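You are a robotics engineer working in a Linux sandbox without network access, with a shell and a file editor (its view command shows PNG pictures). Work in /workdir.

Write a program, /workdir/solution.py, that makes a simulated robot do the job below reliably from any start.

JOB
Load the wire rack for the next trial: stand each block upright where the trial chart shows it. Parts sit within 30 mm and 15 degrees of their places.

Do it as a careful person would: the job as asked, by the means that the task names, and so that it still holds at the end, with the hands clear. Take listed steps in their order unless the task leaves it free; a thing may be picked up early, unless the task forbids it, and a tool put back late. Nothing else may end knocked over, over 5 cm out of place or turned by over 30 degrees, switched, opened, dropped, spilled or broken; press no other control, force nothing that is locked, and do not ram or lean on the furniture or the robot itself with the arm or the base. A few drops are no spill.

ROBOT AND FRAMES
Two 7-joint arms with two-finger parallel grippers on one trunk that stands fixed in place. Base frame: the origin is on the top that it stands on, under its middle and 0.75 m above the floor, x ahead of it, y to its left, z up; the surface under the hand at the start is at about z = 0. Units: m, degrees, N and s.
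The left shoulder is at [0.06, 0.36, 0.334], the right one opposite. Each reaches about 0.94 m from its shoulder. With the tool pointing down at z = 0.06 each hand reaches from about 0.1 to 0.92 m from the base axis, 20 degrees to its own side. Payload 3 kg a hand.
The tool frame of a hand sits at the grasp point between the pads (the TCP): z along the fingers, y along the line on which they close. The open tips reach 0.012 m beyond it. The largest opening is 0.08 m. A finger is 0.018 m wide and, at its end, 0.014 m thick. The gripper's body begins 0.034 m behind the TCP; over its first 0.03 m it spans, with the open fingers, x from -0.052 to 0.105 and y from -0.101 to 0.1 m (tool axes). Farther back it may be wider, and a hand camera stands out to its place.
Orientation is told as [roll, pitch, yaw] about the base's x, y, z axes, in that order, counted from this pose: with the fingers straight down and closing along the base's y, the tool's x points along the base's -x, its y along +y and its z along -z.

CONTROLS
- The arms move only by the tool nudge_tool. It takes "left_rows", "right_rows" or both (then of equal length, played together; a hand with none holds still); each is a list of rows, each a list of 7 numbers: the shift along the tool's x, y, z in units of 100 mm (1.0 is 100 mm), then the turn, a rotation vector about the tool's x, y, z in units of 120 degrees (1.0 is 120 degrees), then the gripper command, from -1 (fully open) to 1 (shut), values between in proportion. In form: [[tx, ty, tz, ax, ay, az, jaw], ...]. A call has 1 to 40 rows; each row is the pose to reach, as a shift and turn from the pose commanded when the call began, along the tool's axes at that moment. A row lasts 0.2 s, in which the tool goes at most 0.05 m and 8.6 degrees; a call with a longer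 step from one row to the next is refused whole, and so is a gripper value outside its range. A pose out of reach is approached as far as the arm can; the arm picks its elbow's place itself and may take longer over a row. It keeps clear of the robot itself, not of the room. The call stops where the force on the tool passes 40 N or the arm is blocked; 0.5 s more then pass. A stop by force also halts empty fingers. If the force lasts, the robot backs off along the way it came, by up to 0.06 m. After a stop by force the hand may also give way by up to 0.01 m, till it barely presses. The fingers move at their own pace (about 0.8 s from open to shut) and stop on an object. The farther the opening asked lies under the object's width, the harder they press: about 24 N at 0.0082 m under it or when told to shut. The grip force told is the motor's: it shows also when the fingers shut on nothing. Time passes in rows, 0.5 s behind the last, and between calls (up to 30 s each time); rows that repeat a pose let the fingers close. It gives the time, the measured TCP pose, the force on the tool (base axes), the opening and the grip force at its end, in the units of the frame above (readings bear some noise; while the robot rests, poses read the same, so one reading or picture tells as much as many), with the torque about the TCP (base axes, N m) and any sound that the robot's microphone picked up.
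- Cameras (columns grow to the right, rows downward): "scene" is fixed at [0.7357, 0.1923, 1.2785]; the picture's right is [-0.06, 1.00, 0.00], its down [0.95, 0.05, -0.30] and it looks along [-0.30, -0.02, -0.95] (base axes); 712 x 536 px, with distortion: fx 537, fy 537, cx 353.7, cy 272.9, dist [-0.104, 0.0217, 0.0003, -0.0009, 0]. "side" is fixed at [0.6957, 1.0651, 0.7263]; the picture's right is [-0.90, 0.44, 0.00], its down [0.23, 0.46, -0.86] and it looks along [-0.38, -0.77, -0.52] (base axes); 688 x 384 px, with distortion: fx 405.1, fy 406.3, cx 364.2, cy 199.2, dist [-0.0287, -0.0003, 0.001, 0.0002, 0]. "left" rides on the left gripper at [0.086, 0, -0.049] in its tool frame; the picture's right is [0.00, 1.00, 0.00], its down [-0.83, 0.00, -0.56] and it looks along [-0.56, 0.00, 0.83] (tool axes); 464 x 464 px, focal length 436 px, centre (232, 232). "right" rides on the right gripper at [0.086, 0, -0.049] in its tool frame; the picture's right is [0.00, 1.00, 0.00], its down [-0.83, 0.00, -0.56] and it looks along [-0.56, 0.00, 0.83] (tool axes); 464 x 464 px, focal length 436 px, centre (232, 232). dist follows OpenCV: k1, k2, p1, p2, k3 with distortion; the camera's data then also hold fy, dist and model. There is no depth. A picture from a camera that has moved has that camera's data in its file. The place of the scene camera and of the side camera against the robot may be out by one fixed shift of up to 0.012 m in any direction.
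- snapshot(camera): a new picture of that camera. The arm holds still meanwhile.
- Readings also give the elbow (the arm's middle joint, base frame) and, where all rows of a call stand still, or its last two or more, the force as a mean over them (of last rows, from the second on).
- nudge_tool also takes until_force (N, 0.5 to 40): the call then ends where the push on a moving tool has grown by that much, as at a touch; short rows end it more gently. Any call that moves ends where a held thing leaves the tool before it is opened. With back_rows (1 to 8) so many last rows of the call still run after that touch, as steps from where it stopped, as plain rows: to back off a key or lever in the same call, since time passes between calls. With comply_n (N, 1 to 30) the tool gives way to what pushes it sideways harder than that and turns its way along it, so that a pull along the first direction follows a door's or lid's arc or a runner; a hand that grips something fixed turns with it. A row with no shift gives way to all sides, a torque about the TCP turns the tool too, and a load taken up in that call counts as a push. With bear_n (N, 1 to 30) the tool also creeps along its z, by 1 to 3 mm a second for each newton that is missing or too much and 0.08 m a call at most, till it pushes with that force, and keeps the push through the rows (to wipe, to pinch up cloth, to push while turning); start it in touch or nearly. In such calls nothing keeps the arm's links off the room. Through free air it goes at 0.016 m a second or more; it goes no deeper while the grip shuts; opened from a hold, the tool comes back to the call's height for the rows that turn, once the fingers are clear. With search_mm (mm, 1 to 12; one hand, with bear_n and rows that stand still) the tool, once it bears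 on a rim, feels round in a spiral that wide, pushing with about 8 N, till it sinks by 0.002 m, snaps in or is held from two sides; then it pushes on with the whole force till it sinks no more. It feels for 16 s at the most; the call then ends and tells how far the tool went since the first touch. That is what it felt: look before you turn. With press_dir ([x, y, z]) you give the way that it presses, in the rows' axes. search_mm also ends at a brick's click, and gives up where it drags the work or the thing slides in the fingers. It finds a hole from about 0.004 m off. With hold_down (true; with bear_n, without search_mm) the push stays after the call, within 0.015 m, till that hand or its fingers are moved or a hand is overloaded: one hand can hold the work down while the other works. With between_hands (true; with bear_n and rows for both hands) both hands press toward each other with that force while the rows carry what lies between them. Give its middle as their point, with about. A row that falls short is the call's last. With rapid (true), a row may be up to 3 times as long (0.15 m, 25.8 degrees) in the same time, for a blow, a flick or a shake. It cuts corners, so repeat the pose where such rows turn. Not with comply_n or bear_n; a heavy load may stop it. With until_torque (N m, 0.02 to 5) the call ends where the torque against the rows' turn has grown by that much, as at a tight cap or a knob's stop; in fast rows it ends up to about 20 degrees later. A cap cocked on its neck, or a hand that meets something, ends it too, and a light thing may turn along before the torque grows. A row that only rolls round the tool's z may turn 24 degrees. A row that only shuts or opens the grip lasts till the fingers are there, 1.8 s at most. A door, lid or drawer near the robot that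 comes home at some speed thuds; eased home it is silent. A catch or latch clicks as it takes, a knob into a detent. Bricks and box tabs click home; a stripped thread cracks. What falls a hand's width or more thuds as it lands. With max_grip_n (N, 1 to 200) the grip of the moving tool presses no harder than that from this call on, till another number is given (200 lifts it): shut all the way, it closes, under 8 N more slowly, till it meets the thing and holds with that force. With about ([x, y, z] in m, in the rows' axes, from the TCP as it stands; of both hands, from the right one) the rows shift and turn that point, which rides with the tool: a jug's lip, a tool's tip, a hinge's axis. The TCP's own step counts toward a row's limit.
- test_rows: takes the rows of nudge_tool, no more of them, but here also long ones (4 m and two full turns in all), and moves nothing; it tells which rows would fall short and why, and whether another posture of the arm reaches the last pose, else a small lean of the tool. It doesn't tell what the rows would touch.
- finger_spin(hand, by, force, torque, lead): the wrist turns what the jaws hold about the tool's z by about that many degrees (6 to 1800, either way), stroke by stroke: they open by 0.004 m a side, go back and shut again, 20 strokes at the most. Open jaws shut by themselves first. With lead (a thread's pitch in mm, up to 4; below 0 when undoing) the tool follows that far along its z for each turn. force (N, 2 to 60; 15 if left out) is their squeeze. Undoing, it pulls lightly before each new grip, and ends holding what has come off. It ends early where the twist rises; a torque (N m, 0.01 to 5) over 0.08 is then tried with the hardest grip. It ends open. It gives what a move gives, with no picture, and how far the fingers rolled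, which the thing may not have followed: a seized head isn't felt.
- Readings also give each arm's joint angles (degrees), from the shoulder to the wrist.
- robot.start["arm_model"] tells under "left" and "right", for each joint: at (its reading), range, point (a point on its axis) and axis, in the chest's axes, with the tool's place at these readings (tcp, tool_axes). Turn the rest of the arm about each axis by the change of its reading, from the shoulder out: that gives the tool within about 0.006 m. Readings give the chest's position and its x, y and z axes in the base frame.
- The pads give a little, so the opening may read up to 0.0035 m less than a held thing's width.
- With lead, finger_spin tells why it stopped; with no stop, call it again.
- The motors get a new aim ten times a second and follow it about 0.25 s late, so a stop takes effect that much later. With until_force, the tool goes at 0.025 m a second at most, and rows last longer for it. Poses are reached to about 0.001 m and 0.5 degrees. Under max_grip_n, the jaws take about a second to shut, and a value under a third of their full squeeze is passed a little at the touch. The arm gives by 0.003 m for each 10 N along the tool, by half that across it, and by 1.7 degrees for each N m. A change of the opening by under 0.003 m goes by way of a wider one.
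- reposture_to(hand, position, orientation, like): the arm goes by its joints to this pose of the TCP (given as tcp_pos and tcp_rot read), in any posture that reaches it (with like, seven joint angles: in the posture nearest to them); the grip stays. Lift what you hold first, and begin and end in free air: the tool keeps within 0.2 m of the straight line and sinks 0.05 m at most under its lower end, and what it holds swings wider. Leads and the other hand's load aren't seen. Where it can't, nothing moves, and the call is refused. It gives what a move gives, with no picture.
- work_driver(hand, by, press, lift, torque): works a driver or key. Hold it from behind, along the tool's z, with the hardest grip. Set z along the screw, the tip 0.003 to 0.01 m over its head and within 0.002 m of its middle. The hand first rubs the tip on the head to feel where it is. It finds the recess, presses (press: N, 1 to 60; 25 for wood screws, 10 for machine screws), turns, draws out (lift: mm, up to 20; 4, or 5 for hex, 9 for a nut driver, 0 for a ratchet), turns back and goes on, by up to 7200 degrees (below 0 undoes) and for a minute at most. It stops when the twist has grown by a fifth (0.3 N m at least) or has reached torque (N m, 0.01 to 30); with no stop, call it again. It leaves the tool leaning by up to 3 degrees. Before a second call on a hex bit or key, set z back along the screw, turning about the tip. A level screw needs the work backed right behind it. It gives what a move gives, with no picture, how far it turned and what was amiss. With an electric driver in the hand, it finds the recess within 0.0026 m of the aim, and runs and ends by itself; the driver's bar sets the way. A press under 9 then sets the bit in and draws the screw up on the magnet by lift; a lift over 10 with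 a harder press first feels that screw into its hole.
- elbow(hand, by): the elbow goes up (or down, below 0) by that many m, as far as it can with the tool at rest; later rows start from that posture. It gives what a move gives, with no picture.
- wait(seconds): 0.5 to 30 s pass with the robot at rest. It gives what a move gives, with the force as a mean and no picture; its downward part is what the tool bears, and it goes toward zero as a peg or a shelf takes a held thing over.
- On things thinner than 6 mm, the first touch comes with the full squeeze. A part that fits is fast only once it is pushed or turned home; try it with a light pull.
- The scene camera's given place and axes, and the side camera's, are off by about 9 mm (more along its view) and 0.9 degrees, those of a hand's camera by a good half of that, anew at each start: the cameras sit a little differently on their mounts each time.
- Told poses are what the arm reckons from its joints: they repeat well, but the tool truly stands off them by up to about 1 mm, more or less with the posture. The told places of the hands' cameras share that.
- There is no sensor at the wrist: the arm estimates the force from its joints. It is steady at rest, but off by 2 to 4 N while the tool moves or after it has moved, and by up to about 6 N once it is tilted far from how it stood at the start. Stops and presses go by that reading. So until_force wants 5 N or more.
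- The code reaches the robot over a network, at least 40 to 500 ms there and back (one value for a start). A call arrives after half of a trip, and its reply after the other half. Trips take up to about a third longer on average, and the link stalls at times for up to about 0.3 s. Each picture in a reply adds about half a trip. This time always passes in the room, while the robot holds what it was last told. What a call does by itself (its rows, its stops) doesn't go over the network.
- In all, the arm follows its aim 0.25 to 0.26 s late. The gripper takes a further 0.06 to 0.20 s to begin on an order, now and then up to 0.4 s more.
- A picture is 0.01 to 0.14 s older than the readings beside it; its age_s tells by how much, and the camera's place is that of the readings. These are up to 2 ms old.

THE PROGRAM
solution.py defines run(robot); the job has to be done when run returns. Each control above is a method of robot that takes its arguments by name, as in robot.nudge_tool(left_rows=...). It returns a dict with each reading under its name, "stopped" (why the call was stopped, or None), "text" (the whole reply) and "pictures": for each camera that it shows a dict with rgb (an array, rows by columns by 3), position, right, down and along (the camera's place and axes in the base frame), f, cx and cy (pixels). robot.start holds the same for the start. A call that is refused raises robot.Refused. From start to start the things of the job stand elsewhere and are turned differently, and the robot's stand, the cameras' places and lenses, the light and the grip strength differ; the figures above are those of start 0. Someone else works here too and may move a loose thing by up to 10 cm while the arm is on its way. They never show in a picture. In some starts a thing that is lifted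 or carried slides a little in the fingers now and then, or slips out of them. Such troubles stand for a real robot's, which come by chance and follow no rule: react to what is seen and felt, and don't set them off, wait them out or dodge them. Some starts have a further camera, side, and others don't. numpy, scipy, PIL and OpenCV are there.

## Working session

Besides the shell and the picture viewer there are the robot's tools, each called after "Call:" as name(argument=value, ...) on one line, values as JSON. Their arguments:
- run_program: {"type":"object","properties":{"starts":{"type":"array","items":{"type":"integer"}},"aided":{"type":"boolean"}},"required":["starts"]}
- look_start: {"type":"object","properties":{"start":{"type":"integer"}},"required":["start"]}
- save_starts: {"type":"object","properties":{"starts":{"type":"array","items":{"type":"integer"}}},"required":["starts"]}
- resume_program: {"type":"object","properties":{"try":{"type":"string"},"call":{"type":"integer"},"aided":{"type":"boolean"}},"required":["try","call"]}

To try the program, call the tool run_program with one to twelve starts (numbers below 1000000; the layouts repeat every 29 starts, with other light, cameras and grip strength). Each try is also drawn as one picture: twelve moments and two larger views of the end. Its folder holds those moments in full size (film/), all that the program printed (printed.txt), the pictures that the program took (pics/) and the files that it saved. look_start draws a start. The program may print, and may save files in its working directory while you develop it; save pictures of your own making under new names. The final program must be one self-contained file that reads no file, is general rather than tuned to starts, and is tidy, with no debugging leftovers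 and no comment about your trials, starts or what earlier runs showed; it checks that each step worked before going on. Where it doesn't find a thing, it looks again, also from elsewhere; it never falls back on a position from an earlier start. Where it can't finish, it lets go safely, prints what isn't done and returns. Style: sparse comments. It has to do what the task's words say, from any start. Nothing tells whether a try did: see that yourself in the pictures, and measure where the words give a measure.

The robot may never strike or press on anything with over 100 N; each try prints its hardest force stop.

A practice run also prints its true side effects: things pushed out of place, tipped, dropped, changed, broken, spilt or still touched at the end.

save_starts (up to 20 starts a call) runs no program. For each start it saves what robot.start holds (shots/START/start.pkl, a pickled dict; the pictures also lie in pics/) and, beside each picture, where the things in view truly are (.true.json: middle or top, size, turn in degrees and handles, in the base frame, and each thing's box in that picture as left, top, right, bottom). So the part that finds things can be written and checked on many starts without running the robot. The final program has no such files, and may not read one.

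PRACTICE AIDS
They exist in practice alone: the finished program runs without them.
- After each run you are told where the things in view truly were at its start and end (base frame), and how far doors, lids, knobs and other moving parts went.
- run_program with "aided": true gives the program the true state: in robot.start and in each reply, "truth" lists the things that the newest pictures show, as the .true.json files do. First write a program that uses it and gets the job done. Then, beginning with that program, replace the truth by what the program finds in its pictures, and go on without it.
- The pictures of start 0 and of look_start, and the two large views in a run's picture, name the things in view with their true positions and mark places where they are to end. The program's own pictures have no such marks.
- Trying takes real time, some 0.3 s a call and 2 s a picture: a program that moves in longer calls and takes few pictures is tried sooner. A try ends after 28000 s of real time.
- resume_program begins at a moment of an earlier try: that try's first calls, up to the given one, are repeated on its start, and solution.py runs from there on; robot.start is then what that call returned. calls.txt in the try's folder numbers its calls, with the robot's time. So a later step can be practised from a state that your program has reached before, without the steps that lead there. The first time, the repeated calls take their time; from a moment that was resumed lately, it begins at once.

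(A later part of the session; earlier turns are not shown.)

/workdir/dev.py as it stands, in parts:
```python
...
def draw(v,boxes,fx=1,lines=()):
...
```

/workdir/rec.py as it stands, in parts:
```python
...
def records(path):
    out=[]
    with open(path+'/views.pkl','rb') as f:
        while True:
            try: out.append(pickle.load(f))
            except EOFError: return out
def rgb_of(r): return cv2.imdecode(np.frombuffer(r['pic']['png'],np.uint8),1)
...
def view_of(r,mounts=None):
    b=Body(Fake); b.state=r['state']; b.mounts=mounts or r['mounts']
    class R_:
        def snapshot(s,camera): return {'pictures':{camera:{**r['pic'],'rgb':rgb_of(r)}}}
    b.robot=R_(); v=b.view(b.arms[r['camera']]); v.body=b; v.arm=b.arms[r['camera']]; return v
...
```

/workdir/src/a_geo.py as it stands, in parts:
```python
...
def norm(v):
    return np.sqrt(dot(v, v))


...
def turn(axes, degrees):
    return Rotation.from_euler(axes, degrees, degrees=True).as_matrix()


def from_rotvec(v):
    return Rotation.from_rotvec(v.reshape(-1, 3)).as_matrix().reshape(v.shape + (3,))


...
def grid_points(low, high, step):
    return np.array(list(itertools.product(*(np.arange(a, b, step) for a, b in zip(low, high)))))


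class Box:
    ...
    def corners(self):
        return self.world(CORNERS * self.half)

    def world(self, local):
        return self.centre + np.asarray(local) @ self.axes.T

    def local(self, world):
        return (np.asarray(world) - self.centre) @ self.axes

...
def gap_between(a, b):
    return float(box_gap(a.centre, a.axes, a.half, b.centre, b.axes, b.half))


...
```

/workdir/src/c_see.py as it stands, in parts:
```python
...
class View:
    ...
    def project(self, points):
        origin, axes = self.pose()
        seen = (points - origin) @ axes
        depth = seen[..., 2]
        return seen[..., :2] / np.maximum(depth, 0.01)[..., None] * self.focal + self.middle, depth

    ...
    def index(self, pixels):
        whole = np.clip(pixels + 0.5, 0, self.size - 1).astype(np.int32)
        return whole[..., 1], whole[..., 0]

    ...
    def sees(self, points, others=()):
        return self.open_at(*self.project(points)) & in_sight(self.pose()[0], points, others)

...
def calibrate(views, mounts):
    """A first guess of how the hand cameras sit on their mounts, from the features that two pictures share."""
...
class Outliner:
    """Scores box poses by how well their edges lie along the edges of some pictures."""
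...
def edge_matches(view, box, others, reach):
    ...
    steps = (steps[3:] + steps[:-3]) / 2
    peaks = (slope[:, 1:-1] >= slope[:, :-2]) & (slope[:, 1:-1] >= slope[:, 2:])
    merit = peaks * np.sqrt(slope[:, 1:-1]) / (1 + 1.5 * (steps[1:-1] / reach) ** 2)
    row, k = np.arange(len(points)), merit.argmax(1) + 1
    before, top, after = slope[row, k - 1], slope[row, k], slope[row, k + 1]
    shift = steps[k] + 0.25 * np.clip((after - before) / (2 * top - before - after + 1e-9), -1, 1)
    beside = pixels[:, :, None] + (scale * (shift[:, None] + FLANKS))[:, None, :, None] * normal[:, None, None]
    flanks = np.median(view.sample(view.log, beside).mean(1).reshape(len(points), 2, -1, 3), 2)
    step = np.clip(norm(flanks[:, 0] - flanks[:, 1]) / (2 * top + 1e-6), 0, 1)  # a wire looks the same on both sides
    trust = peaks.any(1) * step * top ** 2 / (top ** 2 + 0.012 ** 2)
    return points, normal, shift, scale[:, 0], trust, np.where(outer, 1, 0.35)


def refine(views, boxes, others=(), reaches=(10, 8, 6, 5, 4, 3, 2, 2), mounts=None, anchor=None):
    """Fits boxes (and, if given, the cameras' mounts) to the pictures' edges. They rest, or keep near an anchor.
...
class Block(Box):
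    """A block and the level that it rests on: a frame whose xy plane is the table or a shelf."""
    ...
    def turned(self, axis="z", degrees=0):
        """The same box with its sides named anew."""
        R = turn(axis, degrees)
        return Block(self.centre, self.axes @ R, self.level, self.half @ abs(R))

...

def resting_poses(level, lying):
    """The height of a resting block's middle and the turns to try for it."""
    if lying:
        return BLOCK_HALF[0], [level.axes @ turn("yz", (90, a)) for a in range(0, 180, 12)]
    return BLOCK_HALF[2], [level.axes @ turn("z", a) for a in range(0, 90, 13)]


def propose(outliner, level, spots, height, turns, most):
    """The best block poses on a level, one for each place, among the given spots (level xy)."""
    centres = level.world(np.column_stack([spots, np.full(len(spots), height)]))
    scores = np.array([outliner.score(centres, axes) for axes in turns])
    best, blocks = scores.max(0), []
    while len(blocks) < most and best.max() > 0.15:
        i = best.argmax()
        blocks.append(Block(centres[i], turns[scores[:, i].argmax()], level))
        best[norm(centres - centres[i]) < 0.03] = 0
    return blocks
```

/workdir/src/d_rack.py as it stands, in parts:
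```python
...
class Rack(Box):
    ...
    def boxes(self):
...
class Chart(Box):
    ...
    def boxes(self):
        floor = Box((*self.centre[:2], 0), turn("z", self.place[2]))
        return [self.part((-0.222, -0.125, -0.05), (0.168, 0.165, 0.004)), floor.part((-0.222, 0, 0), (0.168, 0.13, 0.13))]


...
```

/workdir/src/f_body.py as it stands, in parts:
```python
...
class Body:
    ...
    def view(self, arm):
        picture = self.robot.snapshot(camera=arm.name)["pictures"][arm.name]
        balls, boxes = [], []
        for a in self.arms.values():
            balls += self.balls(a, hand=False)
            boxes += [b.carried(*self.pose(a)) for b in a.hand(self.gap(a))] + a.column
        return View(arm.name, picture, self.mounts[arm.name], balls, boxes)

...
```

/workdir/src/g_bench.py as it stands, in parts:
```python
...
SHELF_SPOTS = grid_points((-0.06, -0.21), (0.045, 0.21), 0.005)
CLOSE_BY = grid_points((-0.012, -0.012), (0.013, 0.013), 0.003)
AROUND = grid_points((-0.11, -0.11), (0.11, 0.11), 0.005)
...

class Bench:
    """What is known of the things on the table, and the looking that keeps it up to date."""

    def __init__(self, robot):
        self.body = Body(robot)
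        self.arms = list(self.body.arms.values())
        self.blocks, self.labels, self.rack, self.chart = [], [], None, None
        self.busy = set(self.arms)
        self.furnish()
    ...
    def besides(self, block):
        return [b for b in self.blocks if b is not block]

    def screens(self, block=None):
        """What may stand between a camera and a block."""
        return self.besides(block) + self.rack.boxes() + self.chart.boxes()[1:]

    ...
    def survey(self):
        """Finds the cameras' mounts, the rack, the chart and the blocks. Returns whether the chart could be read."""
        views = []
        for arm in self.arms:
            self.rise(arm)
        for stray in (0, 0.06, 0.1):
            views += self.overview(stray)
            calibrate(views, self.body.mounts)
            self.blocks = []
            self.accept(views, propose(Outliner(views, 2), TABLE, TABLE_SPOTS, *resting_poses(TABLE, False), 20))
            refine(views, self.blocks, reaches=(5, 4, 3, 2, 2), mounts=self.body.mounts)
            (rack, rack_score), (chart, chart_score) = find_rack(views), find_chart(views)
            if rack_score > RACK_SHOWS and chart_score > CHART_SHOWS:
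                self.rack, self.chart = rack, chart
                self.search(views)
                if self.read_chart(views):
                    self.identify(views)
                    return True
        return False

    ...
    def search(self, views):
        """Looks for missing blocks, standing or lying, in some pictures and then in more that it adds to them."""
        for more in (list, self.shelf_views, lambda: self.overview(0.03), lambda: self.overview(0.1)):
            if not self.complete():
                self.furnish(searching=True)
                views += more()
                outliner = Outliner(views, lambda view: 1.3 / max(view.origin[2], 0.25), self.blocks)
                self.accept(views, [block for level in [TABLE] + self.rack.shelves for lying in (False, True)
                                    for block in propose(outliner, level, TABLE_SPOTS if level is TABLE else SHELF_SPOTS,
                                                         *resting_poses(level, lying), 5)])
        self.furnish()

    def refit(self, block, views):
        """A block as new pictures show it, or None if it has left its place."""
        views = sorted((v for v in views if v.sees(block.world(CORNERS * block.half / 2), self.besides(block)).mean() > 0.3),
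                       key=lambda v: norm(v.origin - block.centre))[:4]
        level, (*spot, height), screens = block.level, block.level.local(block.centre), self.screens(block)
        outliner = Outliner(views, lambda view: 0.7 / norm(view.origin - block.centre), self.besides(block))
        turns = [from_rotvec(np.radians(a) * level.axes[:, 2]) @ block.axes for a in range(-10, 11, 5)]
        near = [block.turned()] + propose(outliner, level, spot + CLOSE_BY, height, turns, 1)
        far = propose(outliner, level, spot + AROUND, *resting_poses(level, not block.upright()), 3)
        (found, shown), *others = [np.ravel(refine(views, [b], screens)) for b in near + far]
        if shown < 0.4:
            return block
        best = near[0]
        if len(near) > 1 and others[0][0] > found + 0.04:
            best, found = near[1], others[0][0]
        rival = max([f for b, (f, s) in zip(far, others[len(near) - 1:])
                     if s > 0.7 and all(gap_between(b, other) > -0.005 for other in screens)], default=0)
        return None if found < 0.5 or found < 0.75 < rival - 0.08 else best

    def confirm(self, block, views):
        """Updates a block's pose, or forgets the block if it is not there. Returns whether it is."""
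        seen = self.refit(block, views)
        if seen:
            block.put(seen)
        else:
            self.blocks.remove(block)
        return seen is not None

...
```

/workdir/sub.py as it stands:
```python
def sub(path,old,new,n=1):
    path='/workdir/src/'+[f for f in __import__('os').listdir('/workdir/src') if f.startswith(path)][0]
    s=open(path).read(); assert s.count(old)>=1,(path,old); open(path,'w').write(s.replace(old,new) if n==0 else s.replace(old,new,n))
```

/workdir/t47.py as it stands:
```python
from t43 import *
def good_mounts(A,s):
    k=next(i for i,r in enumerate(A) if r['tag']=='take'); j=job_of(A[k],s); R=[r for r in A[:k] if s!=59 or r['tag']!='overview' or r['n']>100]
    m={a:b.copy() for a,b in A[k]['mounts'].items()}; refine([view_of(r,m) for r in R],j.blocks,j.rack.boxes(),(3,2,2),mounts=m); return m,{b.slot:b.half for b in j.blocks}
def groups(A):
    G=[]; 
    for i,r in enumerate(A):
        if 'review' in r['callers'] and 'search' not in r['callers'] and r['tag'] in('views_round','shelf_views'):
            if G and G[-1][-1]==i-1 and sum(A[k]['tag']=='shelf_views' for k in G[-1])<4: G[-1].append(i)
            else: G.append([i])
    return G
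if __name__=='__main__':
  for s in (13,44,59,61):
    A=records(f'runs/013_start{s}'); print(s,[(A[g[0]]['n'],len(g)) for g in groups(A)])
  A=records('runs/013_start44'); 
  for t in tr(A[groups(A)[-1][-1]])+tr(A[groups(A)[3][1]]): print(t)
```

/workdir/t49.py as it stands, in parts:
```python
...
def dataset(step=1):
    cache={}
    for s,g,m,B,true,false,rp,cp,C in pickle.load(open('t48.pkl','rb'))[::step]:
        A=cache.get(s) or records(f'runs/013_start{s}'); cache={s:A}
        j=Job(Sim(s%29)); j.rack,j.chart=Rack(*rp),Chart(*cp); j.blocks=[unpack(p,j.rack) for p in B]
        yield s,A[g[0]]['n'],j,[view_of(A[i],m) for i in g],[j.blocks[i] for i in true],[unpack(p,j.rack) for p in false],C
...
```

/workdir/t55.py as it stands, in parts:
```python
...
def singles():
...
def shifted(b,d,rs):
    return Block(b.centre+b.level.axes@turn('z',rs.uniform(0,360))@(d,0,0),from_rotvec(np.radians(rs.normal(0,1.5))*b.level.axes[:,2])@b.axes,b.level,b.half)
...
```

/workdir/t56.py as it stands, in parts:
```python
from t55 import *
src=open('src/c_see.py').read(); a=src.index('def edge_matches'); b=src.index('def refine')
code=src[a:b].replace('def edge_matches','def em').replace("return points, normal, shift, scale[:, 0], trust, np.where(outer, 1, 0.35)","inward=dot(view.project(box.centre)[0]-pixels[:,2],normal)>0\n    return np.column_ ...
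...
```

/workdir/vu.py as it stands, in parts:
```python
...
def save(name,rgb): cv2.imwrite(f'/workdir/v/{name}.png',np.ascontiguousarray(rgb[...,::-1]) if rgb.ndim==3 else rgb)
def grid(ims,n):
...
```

```bash
cd /workdir && python - <<'E'
from sub import sub
sub('c_see','''    step = np.clip(norm(flanks[:, 0] - flanks[:, 1]) / (2 * top + 1e-6), 0, 1)  # a wire looks the same on both sides
    trust = peaks.any(1) * step * top ** 2 / (top ** 2 + 0.012 ** 2)
''','''    contrast = norm(flanks[:, 0] - flanks[:, 1])
    step = np.clip(contrast / (2 * top + 1e-6), 0, 1)  # a wire looks the same on both sides
    trust = peaks.any(1) * step / (1 + (0.012 / (top + 1e-6)) ** 2) / (1 + outer * (0.06 / (contrast + 1e-6)) ** 2)
''')
s=open('src/g_bench.py').read()
a=s.index('    def refit(self'); b=s.index('    def confirm(self')
s=s[:a]+'''    def refit(self, block, views):
        """A known block as new pictures show it, or None if it has left its place."""
        views = sorted((v for v in views if v.sees(block.world(CORNERS * block.half / 2), self.besides(block)).mean() > 0.3),
                       key=lambda v: norm(v.origin - block.centre))[:4]
        level, (*spot, height), screens = block.level, block.level.local(block.centre), self.screens(block)
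        stayed = block.turned()
        found, shown = np.ravel(refine(views, [stayed], screens, (6, 4, 3, 2, 2), anchor=block))
        if shown < 0.4 or found > 0.72:
            return stayed
        outliner = Outliner(views, lambda view: 0.7 / norm(view.origin - block.centre), self.besides(block))
        turns = [from_rotvec(np.radians(a) * level.axes[:, 2]) @ block.axes for a in range(-18, 19, 6)]
        near = propose(outliner, level, spot + CLOSE_BY, height, turns, 1)
        far = [b for tilt in (0, 90) for b in propose(outliner, level, spot + AROUND, *resting_poses(level, tilt), 2)]
        best, least = (stayed if found > 0.38 else None), max(found + 0.15, 0.6)
        for rival in near + far:
            share, shown = np.ravel(refine(views, [rival], screens))
            if share > least and shown > 0.6 and all(gap_between(rival, other) > -0.008 for other in screens):
                least = share + 0.05
                best = None if rival in far else rival if seems_moved(block, rival, views) else stayed
        return best

'''+s[b:]
s=s.replace('CLOSE_BY = grid_points((-0.012, -0.012), (0.013, 0.013), 0.003)','CLOSE_BY = grid_points((-0.024, -0.024), (0.025, 0.025), 0.003)')
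s=s.replace('''class Bench:''','''def seems_moved(old, new, views):
    """Whether two poses of a block look more than a few millimetres apart in any picture."""
    (a, depth), (b, _) = (map(np.array, zip(*(v.project(box.corners()) for v in views))) for box in (old, new))
    return (norm(a - b) * depth / views[0].focal[0]).mean(1).max() > 0.0045


class Bench:''')
s=s.replace('resting_poses(TABLE, False)','resting_poses(TABLE, 0)').replace('for lying in (False, True)','for tilt in (0, 90)').replace('resting_poses(level, lying)','resting_poses(level, tilt)')
open('src/g_bench.py','w').write(s)
s=open('src/c_see.py').read()
a=s.index('def resting_poses'); b=s.index('def propose')
s=s[:a]+'''def resting_poses(level, tilt):
    """The height of the middle of a block that rests tilted by some degrees, and the turns to try for it."""
    yaws = {0: range(0, 90, 13), 90: range(0, 180, 12)}.get(tilt, range(0, 360, 12))
    return abs(turn("y", tilt)[2]) @ BLOCK_HALF, [level.axes @ turn("yz", (tilt, yaw)) for yaw in yaws]


'''+s[b:]
open('src/c_see.py','w').write(s)
E
cat > t58.py <<'E'
from t55 import *
rs=np.random.default_rng(1); ims=[]
for name,D in (('single',singles()),('multi',dataset(3))):
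    out={}
    for s,n,j,V,true,*_ in D:
      for b in true:
        c0,a0=b.centre,b.axes
        for d in (0.002,0.002,0.01,0.02,0.06):
            a=shifted(b,d,rs)
            if min(gap_between(a,o) for o in j.besides(b))<0: continue
            b.centre,b.axes=a.centre,a.axes; r=j.refit(b,V)
            k='gone' if r is None else ('moved' if seems_moved(b,r,V) else 'stay')+(' bad' if norm(r.centre-c0)>0.008 else '')
            out.setdefault(d,Counter())[k]+=1
            if d==0.002 and k!='stay': print(name,s,n,b.slot,k,r and (r.centre-c0).round(3)); ims.append(cv2.resize(draw(V[0],[r or b]),(280,280))[::-1,::-1])
            b.centre,b.axes=c0,a0
    print(name,out,flush=True)
save('a',grid(ims[:24],6))
E
time OMP_NUM_THREADS=1 python t58.py
```

```text
single 13 98 7 moved [-0.    -0.006  0.001]
single 13 103 7 moved [ 0.    -0.004  0.002]
single 13 125 0 moved [0.    0.001 0.   ]
single 13 306 7 gone None
single 13 306 7 gone None
single 13 619 8 gone None
single 44 514 6 moved [ 0.001 -0.001 -0.   ]
single 44 675 11 gone None
single 44 727 11 gone None
single 59 298 6 moved [-0.003  0.002 -0.001]
single 59 313 6 moved bad [ 0.009  0.003 -0.001]
single 59 320 11 moved [-0.002 -0.004  0.   ]
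single 61 114 7 moved bad [-0.021  0.001  0.001]
single 61 114 7 moved bad [-0.021  0.001  0.001]
single 61 122 7 gone None
single 61 126 7 gone None
single 61 236 4 moved bad [-0.012 -0.007  0.003]
single 61 330 11 moved bad [ 0.011 -0.003 -0.001]
single 61 330 11 moved bad [ 0.011 -0.003 -0.001]
single {0.002: Counter({'stay': 413, 'gone': 7, 'moved': 6, 'moved bad': 6}), 0.01: Counter({'moved': 147, 'stay bad': 37, 'gone': 20, 'moved bad': 12}), 0.02: Counter({'moved': 150, 'stay bad': 29, 'moved bad': 19, 'gone': 18}), 0.06: Counter({'gone': 156, 'stay bad': 36, 'moved bad': 5, 'moved': 1})}
multi 13 287 6 moved [ 0.001 -0.     0.   ]
multi 13 287 1 moved bad [ 0.016  0.004 -0.001]
multi 13 287 1 moved bad [ 0.017  0.004 -0.001]
multi 13 287 3 moved [ 0.001 -0.001  0.001]
multi 13 287 3 moved [ 0.002 -0.001  0.001]
multi 44 158 1 moved [0. 0. 0.]
multi 44 158 9 moved [ 0. -0. -0.]
multi 44 158 6 moved [ 0.001  0.    -0.   ]
multi 44 545 0 moved [0.002 0.001 0.001]
multi 44 545 0 moved [-0.001  0.001  0.001]
multi 44 545 11 moved [ 0.002 -0.    -0.001]
multi 44 545 11 moved [ 0.001 -0.    -0.001]
multi 59 449 0 gone None
multi 61 431 7 moved bad [ 0.01  -0.001 -0.001]
multi 61 431 7 moved bad [ 0.012  0.    -0.001]
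multi 61 431 0 moved [ 0.001 -0.001  0.001]
multi 61 431 1 moved [-0.002  0.     0.001]
multi 61 431 1 moved [0.002 0.    0.001]
multi 61 431 2 moved [-0.001 -0.002  0.001]
multi 61 431 2 moved [-0.002  0.002  0.001]
multi 61 617 7 moved bad [ 0.009 -0.001 -0.   ]
multi 61 617 3 gone None
multi 61 617 3 moved [ 0.005 -0.006 -0.001]
multi 61 617 2 gone None
multi {0.002: Counter({'stay': 192, 'moved': 16, 'moved bad': 5, 'gone': 3}), 0.01: Counter({'moved': 68, 'stay bad': 28, 'moved bad': 8, 'gone': 4}), 0.02: Counter({'moved': 72, 'stay bad': 24, 'gone': 7, 'moved bad': 5}), 0.06: Counter({'gone': 64, 'stay bad': 19, 'moved': 5})}
real	4m18.195s
user	4m17.393s
sys	0m0.760s
```

View /workdir/v/a.png

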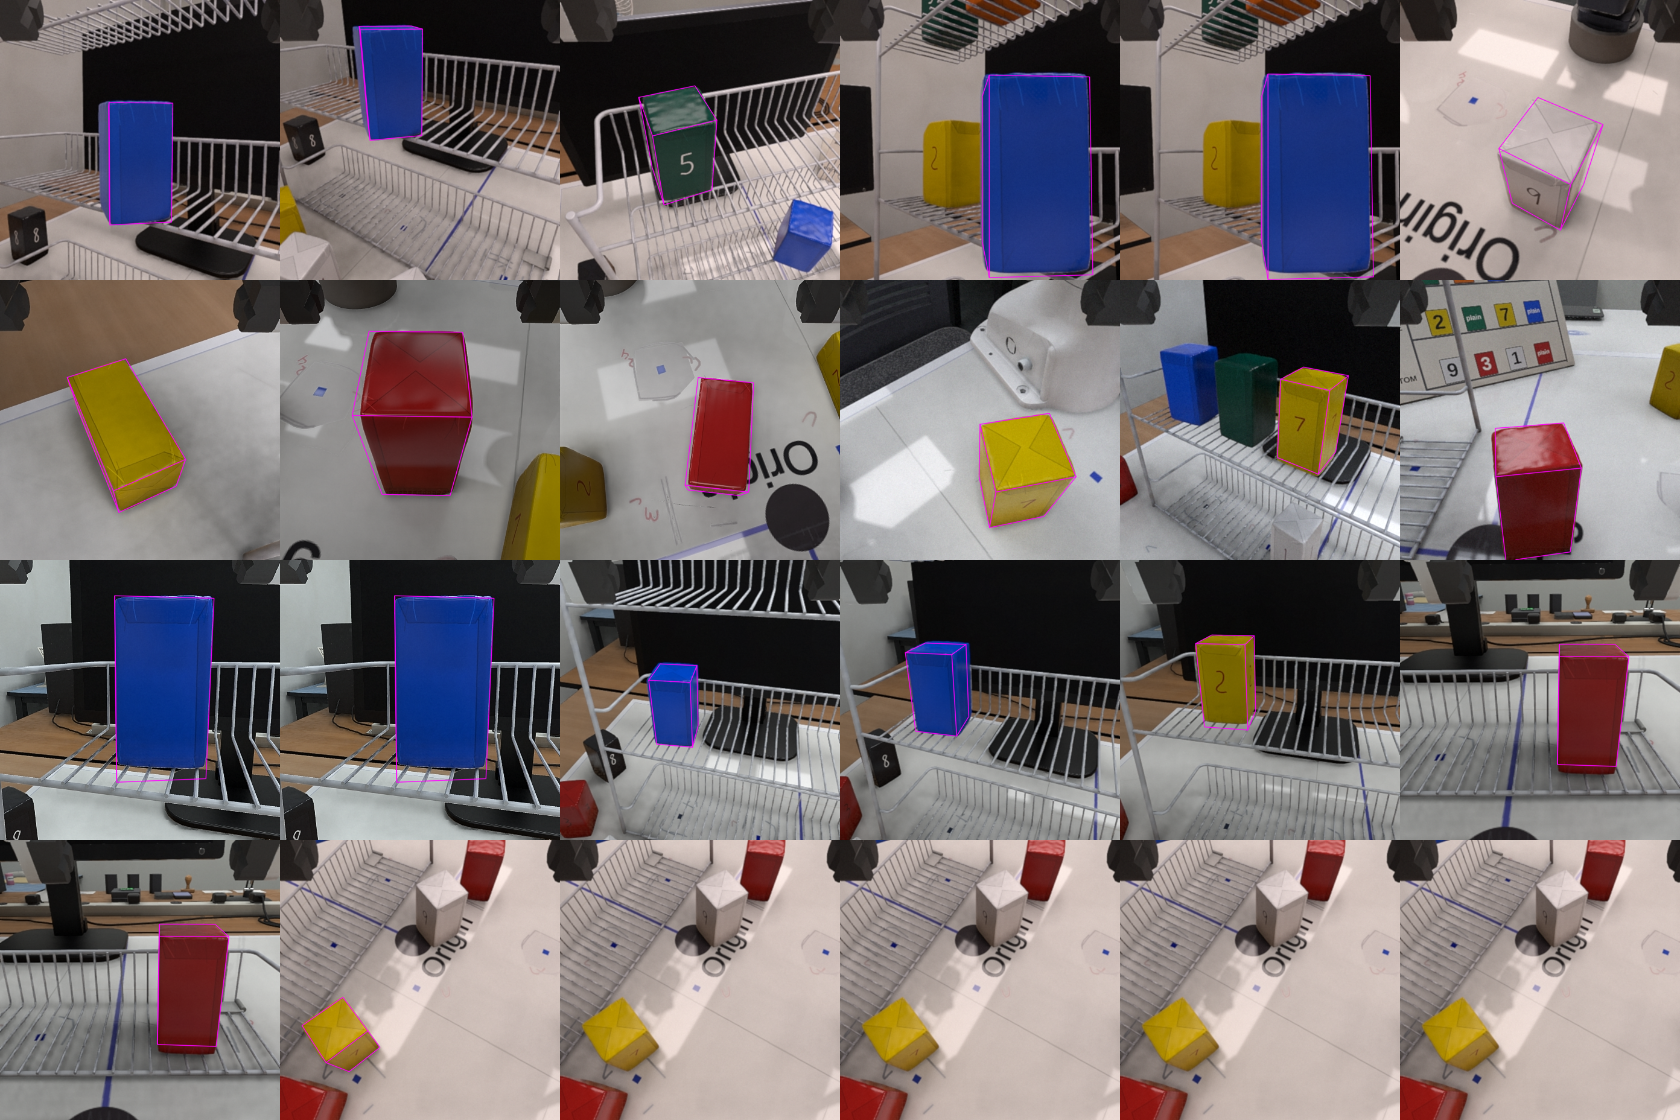

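```bash
cd /workdir && python - <<'E'
from sub import sub
sub('c_see','(worth * trust / (1 + (shift / 1.4) ** 4)).sum()','(worth * trust / (1 + (shift / (0.7 * reach)) ** 4)).sum()')
E
cat > t59.py <<'E'
from t55 import *
rs=np.random.default_rng(1); out=[]
RE=((6,4,3,2,2),(6,5,4,3),(8,6,5,4),(8,6,6))
for name,D in (('single',singles()),('multi',dataset(2))):
    for s,n,j,V,true,*_ in D:
      for b in true:
        for d in (0.003,0.003,0.015,0.025,0.06):
            a=shifted(b,d,rs)
            if min(gap_between(a,o) for o in j.besides(b))<0: continue
            F=[refine(V,[a.turned()],j.screens(b),r,anchor=a) for r in RE]
            if F[0][1][0]>0.4: out.append((name=='multi',d,b.slot in(8,10),*[f[0][0] for f in F]))
o=np.array(out,float)
for k,r in enumerate(RE):
  for multi in (0,1):
    txt=''
    for W in (0,1):
        x=o[(o[:,0]==multi)&(o[:,2]==W)]; T,M,F=x[x[:,1]<0.004,3+k],x[x[:,1]==0.015,3+k],x[x[:,1]>0.02,3+k]; th=np.percentile(T,2)
        txt+=f" | T {np.percentile(T,[0,2,10,50]).round(2)} F {np.percentile(F,[50,90,98]).round(2)} miss {(F>th).mean():.2f} {(M>th).mean():.2f}"
    print(r[-1],multi,txt)
E
time OMP_NUM_THREADS=1 python t59.py
```

```text
2 0  | T [0.33 0.45 0.55 0.73] F [0.33 0.51 0.64] miss 0.19 0.46 | T [0.26 0.29 0.44 0.61] F [0.25 0.44 0.47] miss 0.39 0.68
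2 1  | T [0.27 0.37 0.57 0.79] F [0.32 0.46 0.64] miss 0.36 0.66 | T [0.43 0.44 0.46 0.74] F [0.24 0.35 0.42] miss 0.03 0.14
3 0  | T [0.48 0.6  0.71 0.85] F [0.39 0.57 0.72] miss 0.08 0.28 | T [0.41 0.45 0.53 0.68] F [0.32 0.49 0.57] miss 0.13 0.37
3 1  | T [0.6  0.66 0.75 0.9 ] F [0.42 0.56 0.71] miss 0.03 0.14 | T [0.48 0.49 0.57 0.8 ] F [0.3  0.41 0.53] miss 0.06 0.10
4 0  | T [0.44 0.63 0.74 0.88] F [0.43 0.61 0.73] miss 0.08 0.30 | T [0.46 0.48 0.54 0.71] F [0.34 0.48 0.61] miss 0.11 0.29
4 1  | T [0.65 0.71 0.81 0.93] F [0.46 0.61 0.71] miss 0.02 0.22 | T [0.49 0.5  0.62 0.82] F [0.35 0.47 0.57] miss 0.09 0.19
6 0  | T [0.47 0.64 0.75 0.9 ] F [0.45 0.65 0.76] miss 0.11 0.40 | T [0.45 0.47 0.56 0.72] F [0.38 0.51 0.61] miss 0.17 0.51
6 1  | T [0.64 0.74 0.83 0.96] F [0.5  0.68 0.76] miss 0.03 0.23 | T [0.5  0.51 0.63 0.83] F [0.41 0.49 0.64] miss 0.09 0.43
real	1m13.611s
user	1m12.891s
sys	0m0.696s
```

```bash
cd /workdir && cat > t60.py <<'E'
from t49 import *
def surveys():
  for run in sorted(glob.glob('runs/009*'))+sorted(glob.glob('runs/013*')):
    if not os.path.exists(run+'/views.pkl'): continue
    s=int(run.split('start')[1]); A=records(run); R=[]
    for r in A:
        if r['tag']!='overview': break
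        R.append(r)
    yield s,R,A
if __name__=='__main__':
  out={}; RE=[(10,8,6,5,4,3,2,2),(10,8,6,5,4,3,3),(10,8,6,5,4,4)]
  for s,n,j,V,true,false,C in dataset(2):
    for key,reaches in enumerate(RE):
        rs=np.random.default_rng(1)
        for b in true+false:
            ok=b in true; t=b.turned(); others=j.besides(b)
            if ok: t=Block(b.centre+b.level.axes[:,:2]@rs.uniform(-0.0035,0.0035,2),from_rotvec(np.radians(rs.uniform(-6,6))*b.level.axes[:,2])@b.axes,b.level)
            f,sh=refine(V,[t],others,reaches)
            if ok and sh[0]>0.9 or not ok and all(gap_between(t,o)>-0.008 for o in j.blocks+j.rack.boxes()) and norm(C-t.centre).min()>0.015:
                out.setdefault(('review',key),[]).append((ok,f[0]*sh[0]/(sh[0]+0.15),b.slot in(8,10)))
  for s,R,A in surveys():
    m={h:np.zeros(6) for h in SIDES}; V=[view_of(r,m) for r in R]; calibrate(V,m); C=np.unique([t['centre'] for r in R for t in tr(r)],axis=0)
    P=propose(Outliner(V,2),TABLE,TABLE_SPOTS,*resting_poses(TABLE,0),20)
    for key,reaches in enumerate(RE):
        for b in P:
            t=b.turned(); f,sh=refine(V,[t],[],reaches); d=norm(C-t.centre).min()
            if d<0.008 or norm(C-t.centre).min()>0.05: out.setdefault(('survey',key),[]).append((d<0.008,f[0]*sh[0]/(sh[0]+0.15),0))
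  for k,o in out.items():
    o=np.array(o,float); T=o[:,0]>0
    print(k,T.sum(),(~T).sum(),'true',np.percentile(o[T,1],[0,2,5,10,25,50]).round(2),'false',np.percentile(o[~T,1],[50,90,98,100]).round(2),np.sort(o[T&(o[:,2]>0),1]).round(2)[:8])
E
time OMP_NUM_THREADS=1 python t60.py
```

```text
('review', 0) 127 149 true [0.41 0.59 0.61 0.64 0.73 0.8 ] false [0.31 0.46 0.54 0.66] [0.41 0.47 0.59 0.61 0.61 0.64 0.64 0.66]
('review', 1) 127 150 true [0.43 0.61 0.64 0.68 0.79 0.85] false [0.36 0.52 0.63 0.71] [0.43 0.52 0.61 0.66 0.67 0.67 0.7  0.71]
('review', 2) 127 150 true [0.46 0.59 0.65 0.69 0.79 0.87] false [0.38 0.54 0.63 0.73] [0.46 0.51 0.61 0.67 0.67 0.69 0.69 0.71]
('survey', 0) 121 94 true [0.55 0.66 0.67 0.72 0.81 0.84] false [0.39 0.49 0.54 0.59] []
('survey', 1) 121 94 true [0.61 0.69 0.72 0.75 0.87 0.9 ] false [0.47 0.57 0.62 0.64] []
('survey', 2) 121 94 true [0.65 0.71 0.73 0.77 0.89 0.92] false [0.5  0.6  0.66 0.69] []
real	1m26.145s
user	1m28.971s
sys	0m0.712s
```

```bash
cd /workdir && cat t24.py; cat > t61.py <<'E'
from t47 import *
ims=[]
for s in (13,59,61):
    A=records(f'runs/013_start{s}')
    for r in [r for r in A if r['hand']=='carried'][:12]: ims.append(cv2.resize(rgb_of(r),(232,232),interpolation=cv2.INTER_AREA)[::-1,::-1])
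save('a',grid(ims[:35],7))
E
python t61.py
```

```text
from rec import *
for run in sys.argv[1:]:
    R=records(run); print('==',run); base=None
    for i,r in enumerate(R):
        if not r['hand']: continue
        v=Body(Fake); v.state=r['state']; p,Rt=v.pose(v.arms[r['camera']])
        held=[t for t in r['truth'] if t['name']=='block' and norm(np.array(t['centre'])-p)<0.07]
        if r['hand']=='shut': base=held and (np.array(held[0]['centre'])-p)@Rt; w=r['state'][r['camera']+'_finger_gap']
        elif len(base) and held:
            d=((np.array(held[0]['centre'])-p)@Rt-base)*1000
            if norm(d)>2: print(r['n'],r['hand'],'slide',d.round(1),held[0]['tilt'],w,r['state'][r['camera']+'_finger_gap'])
```

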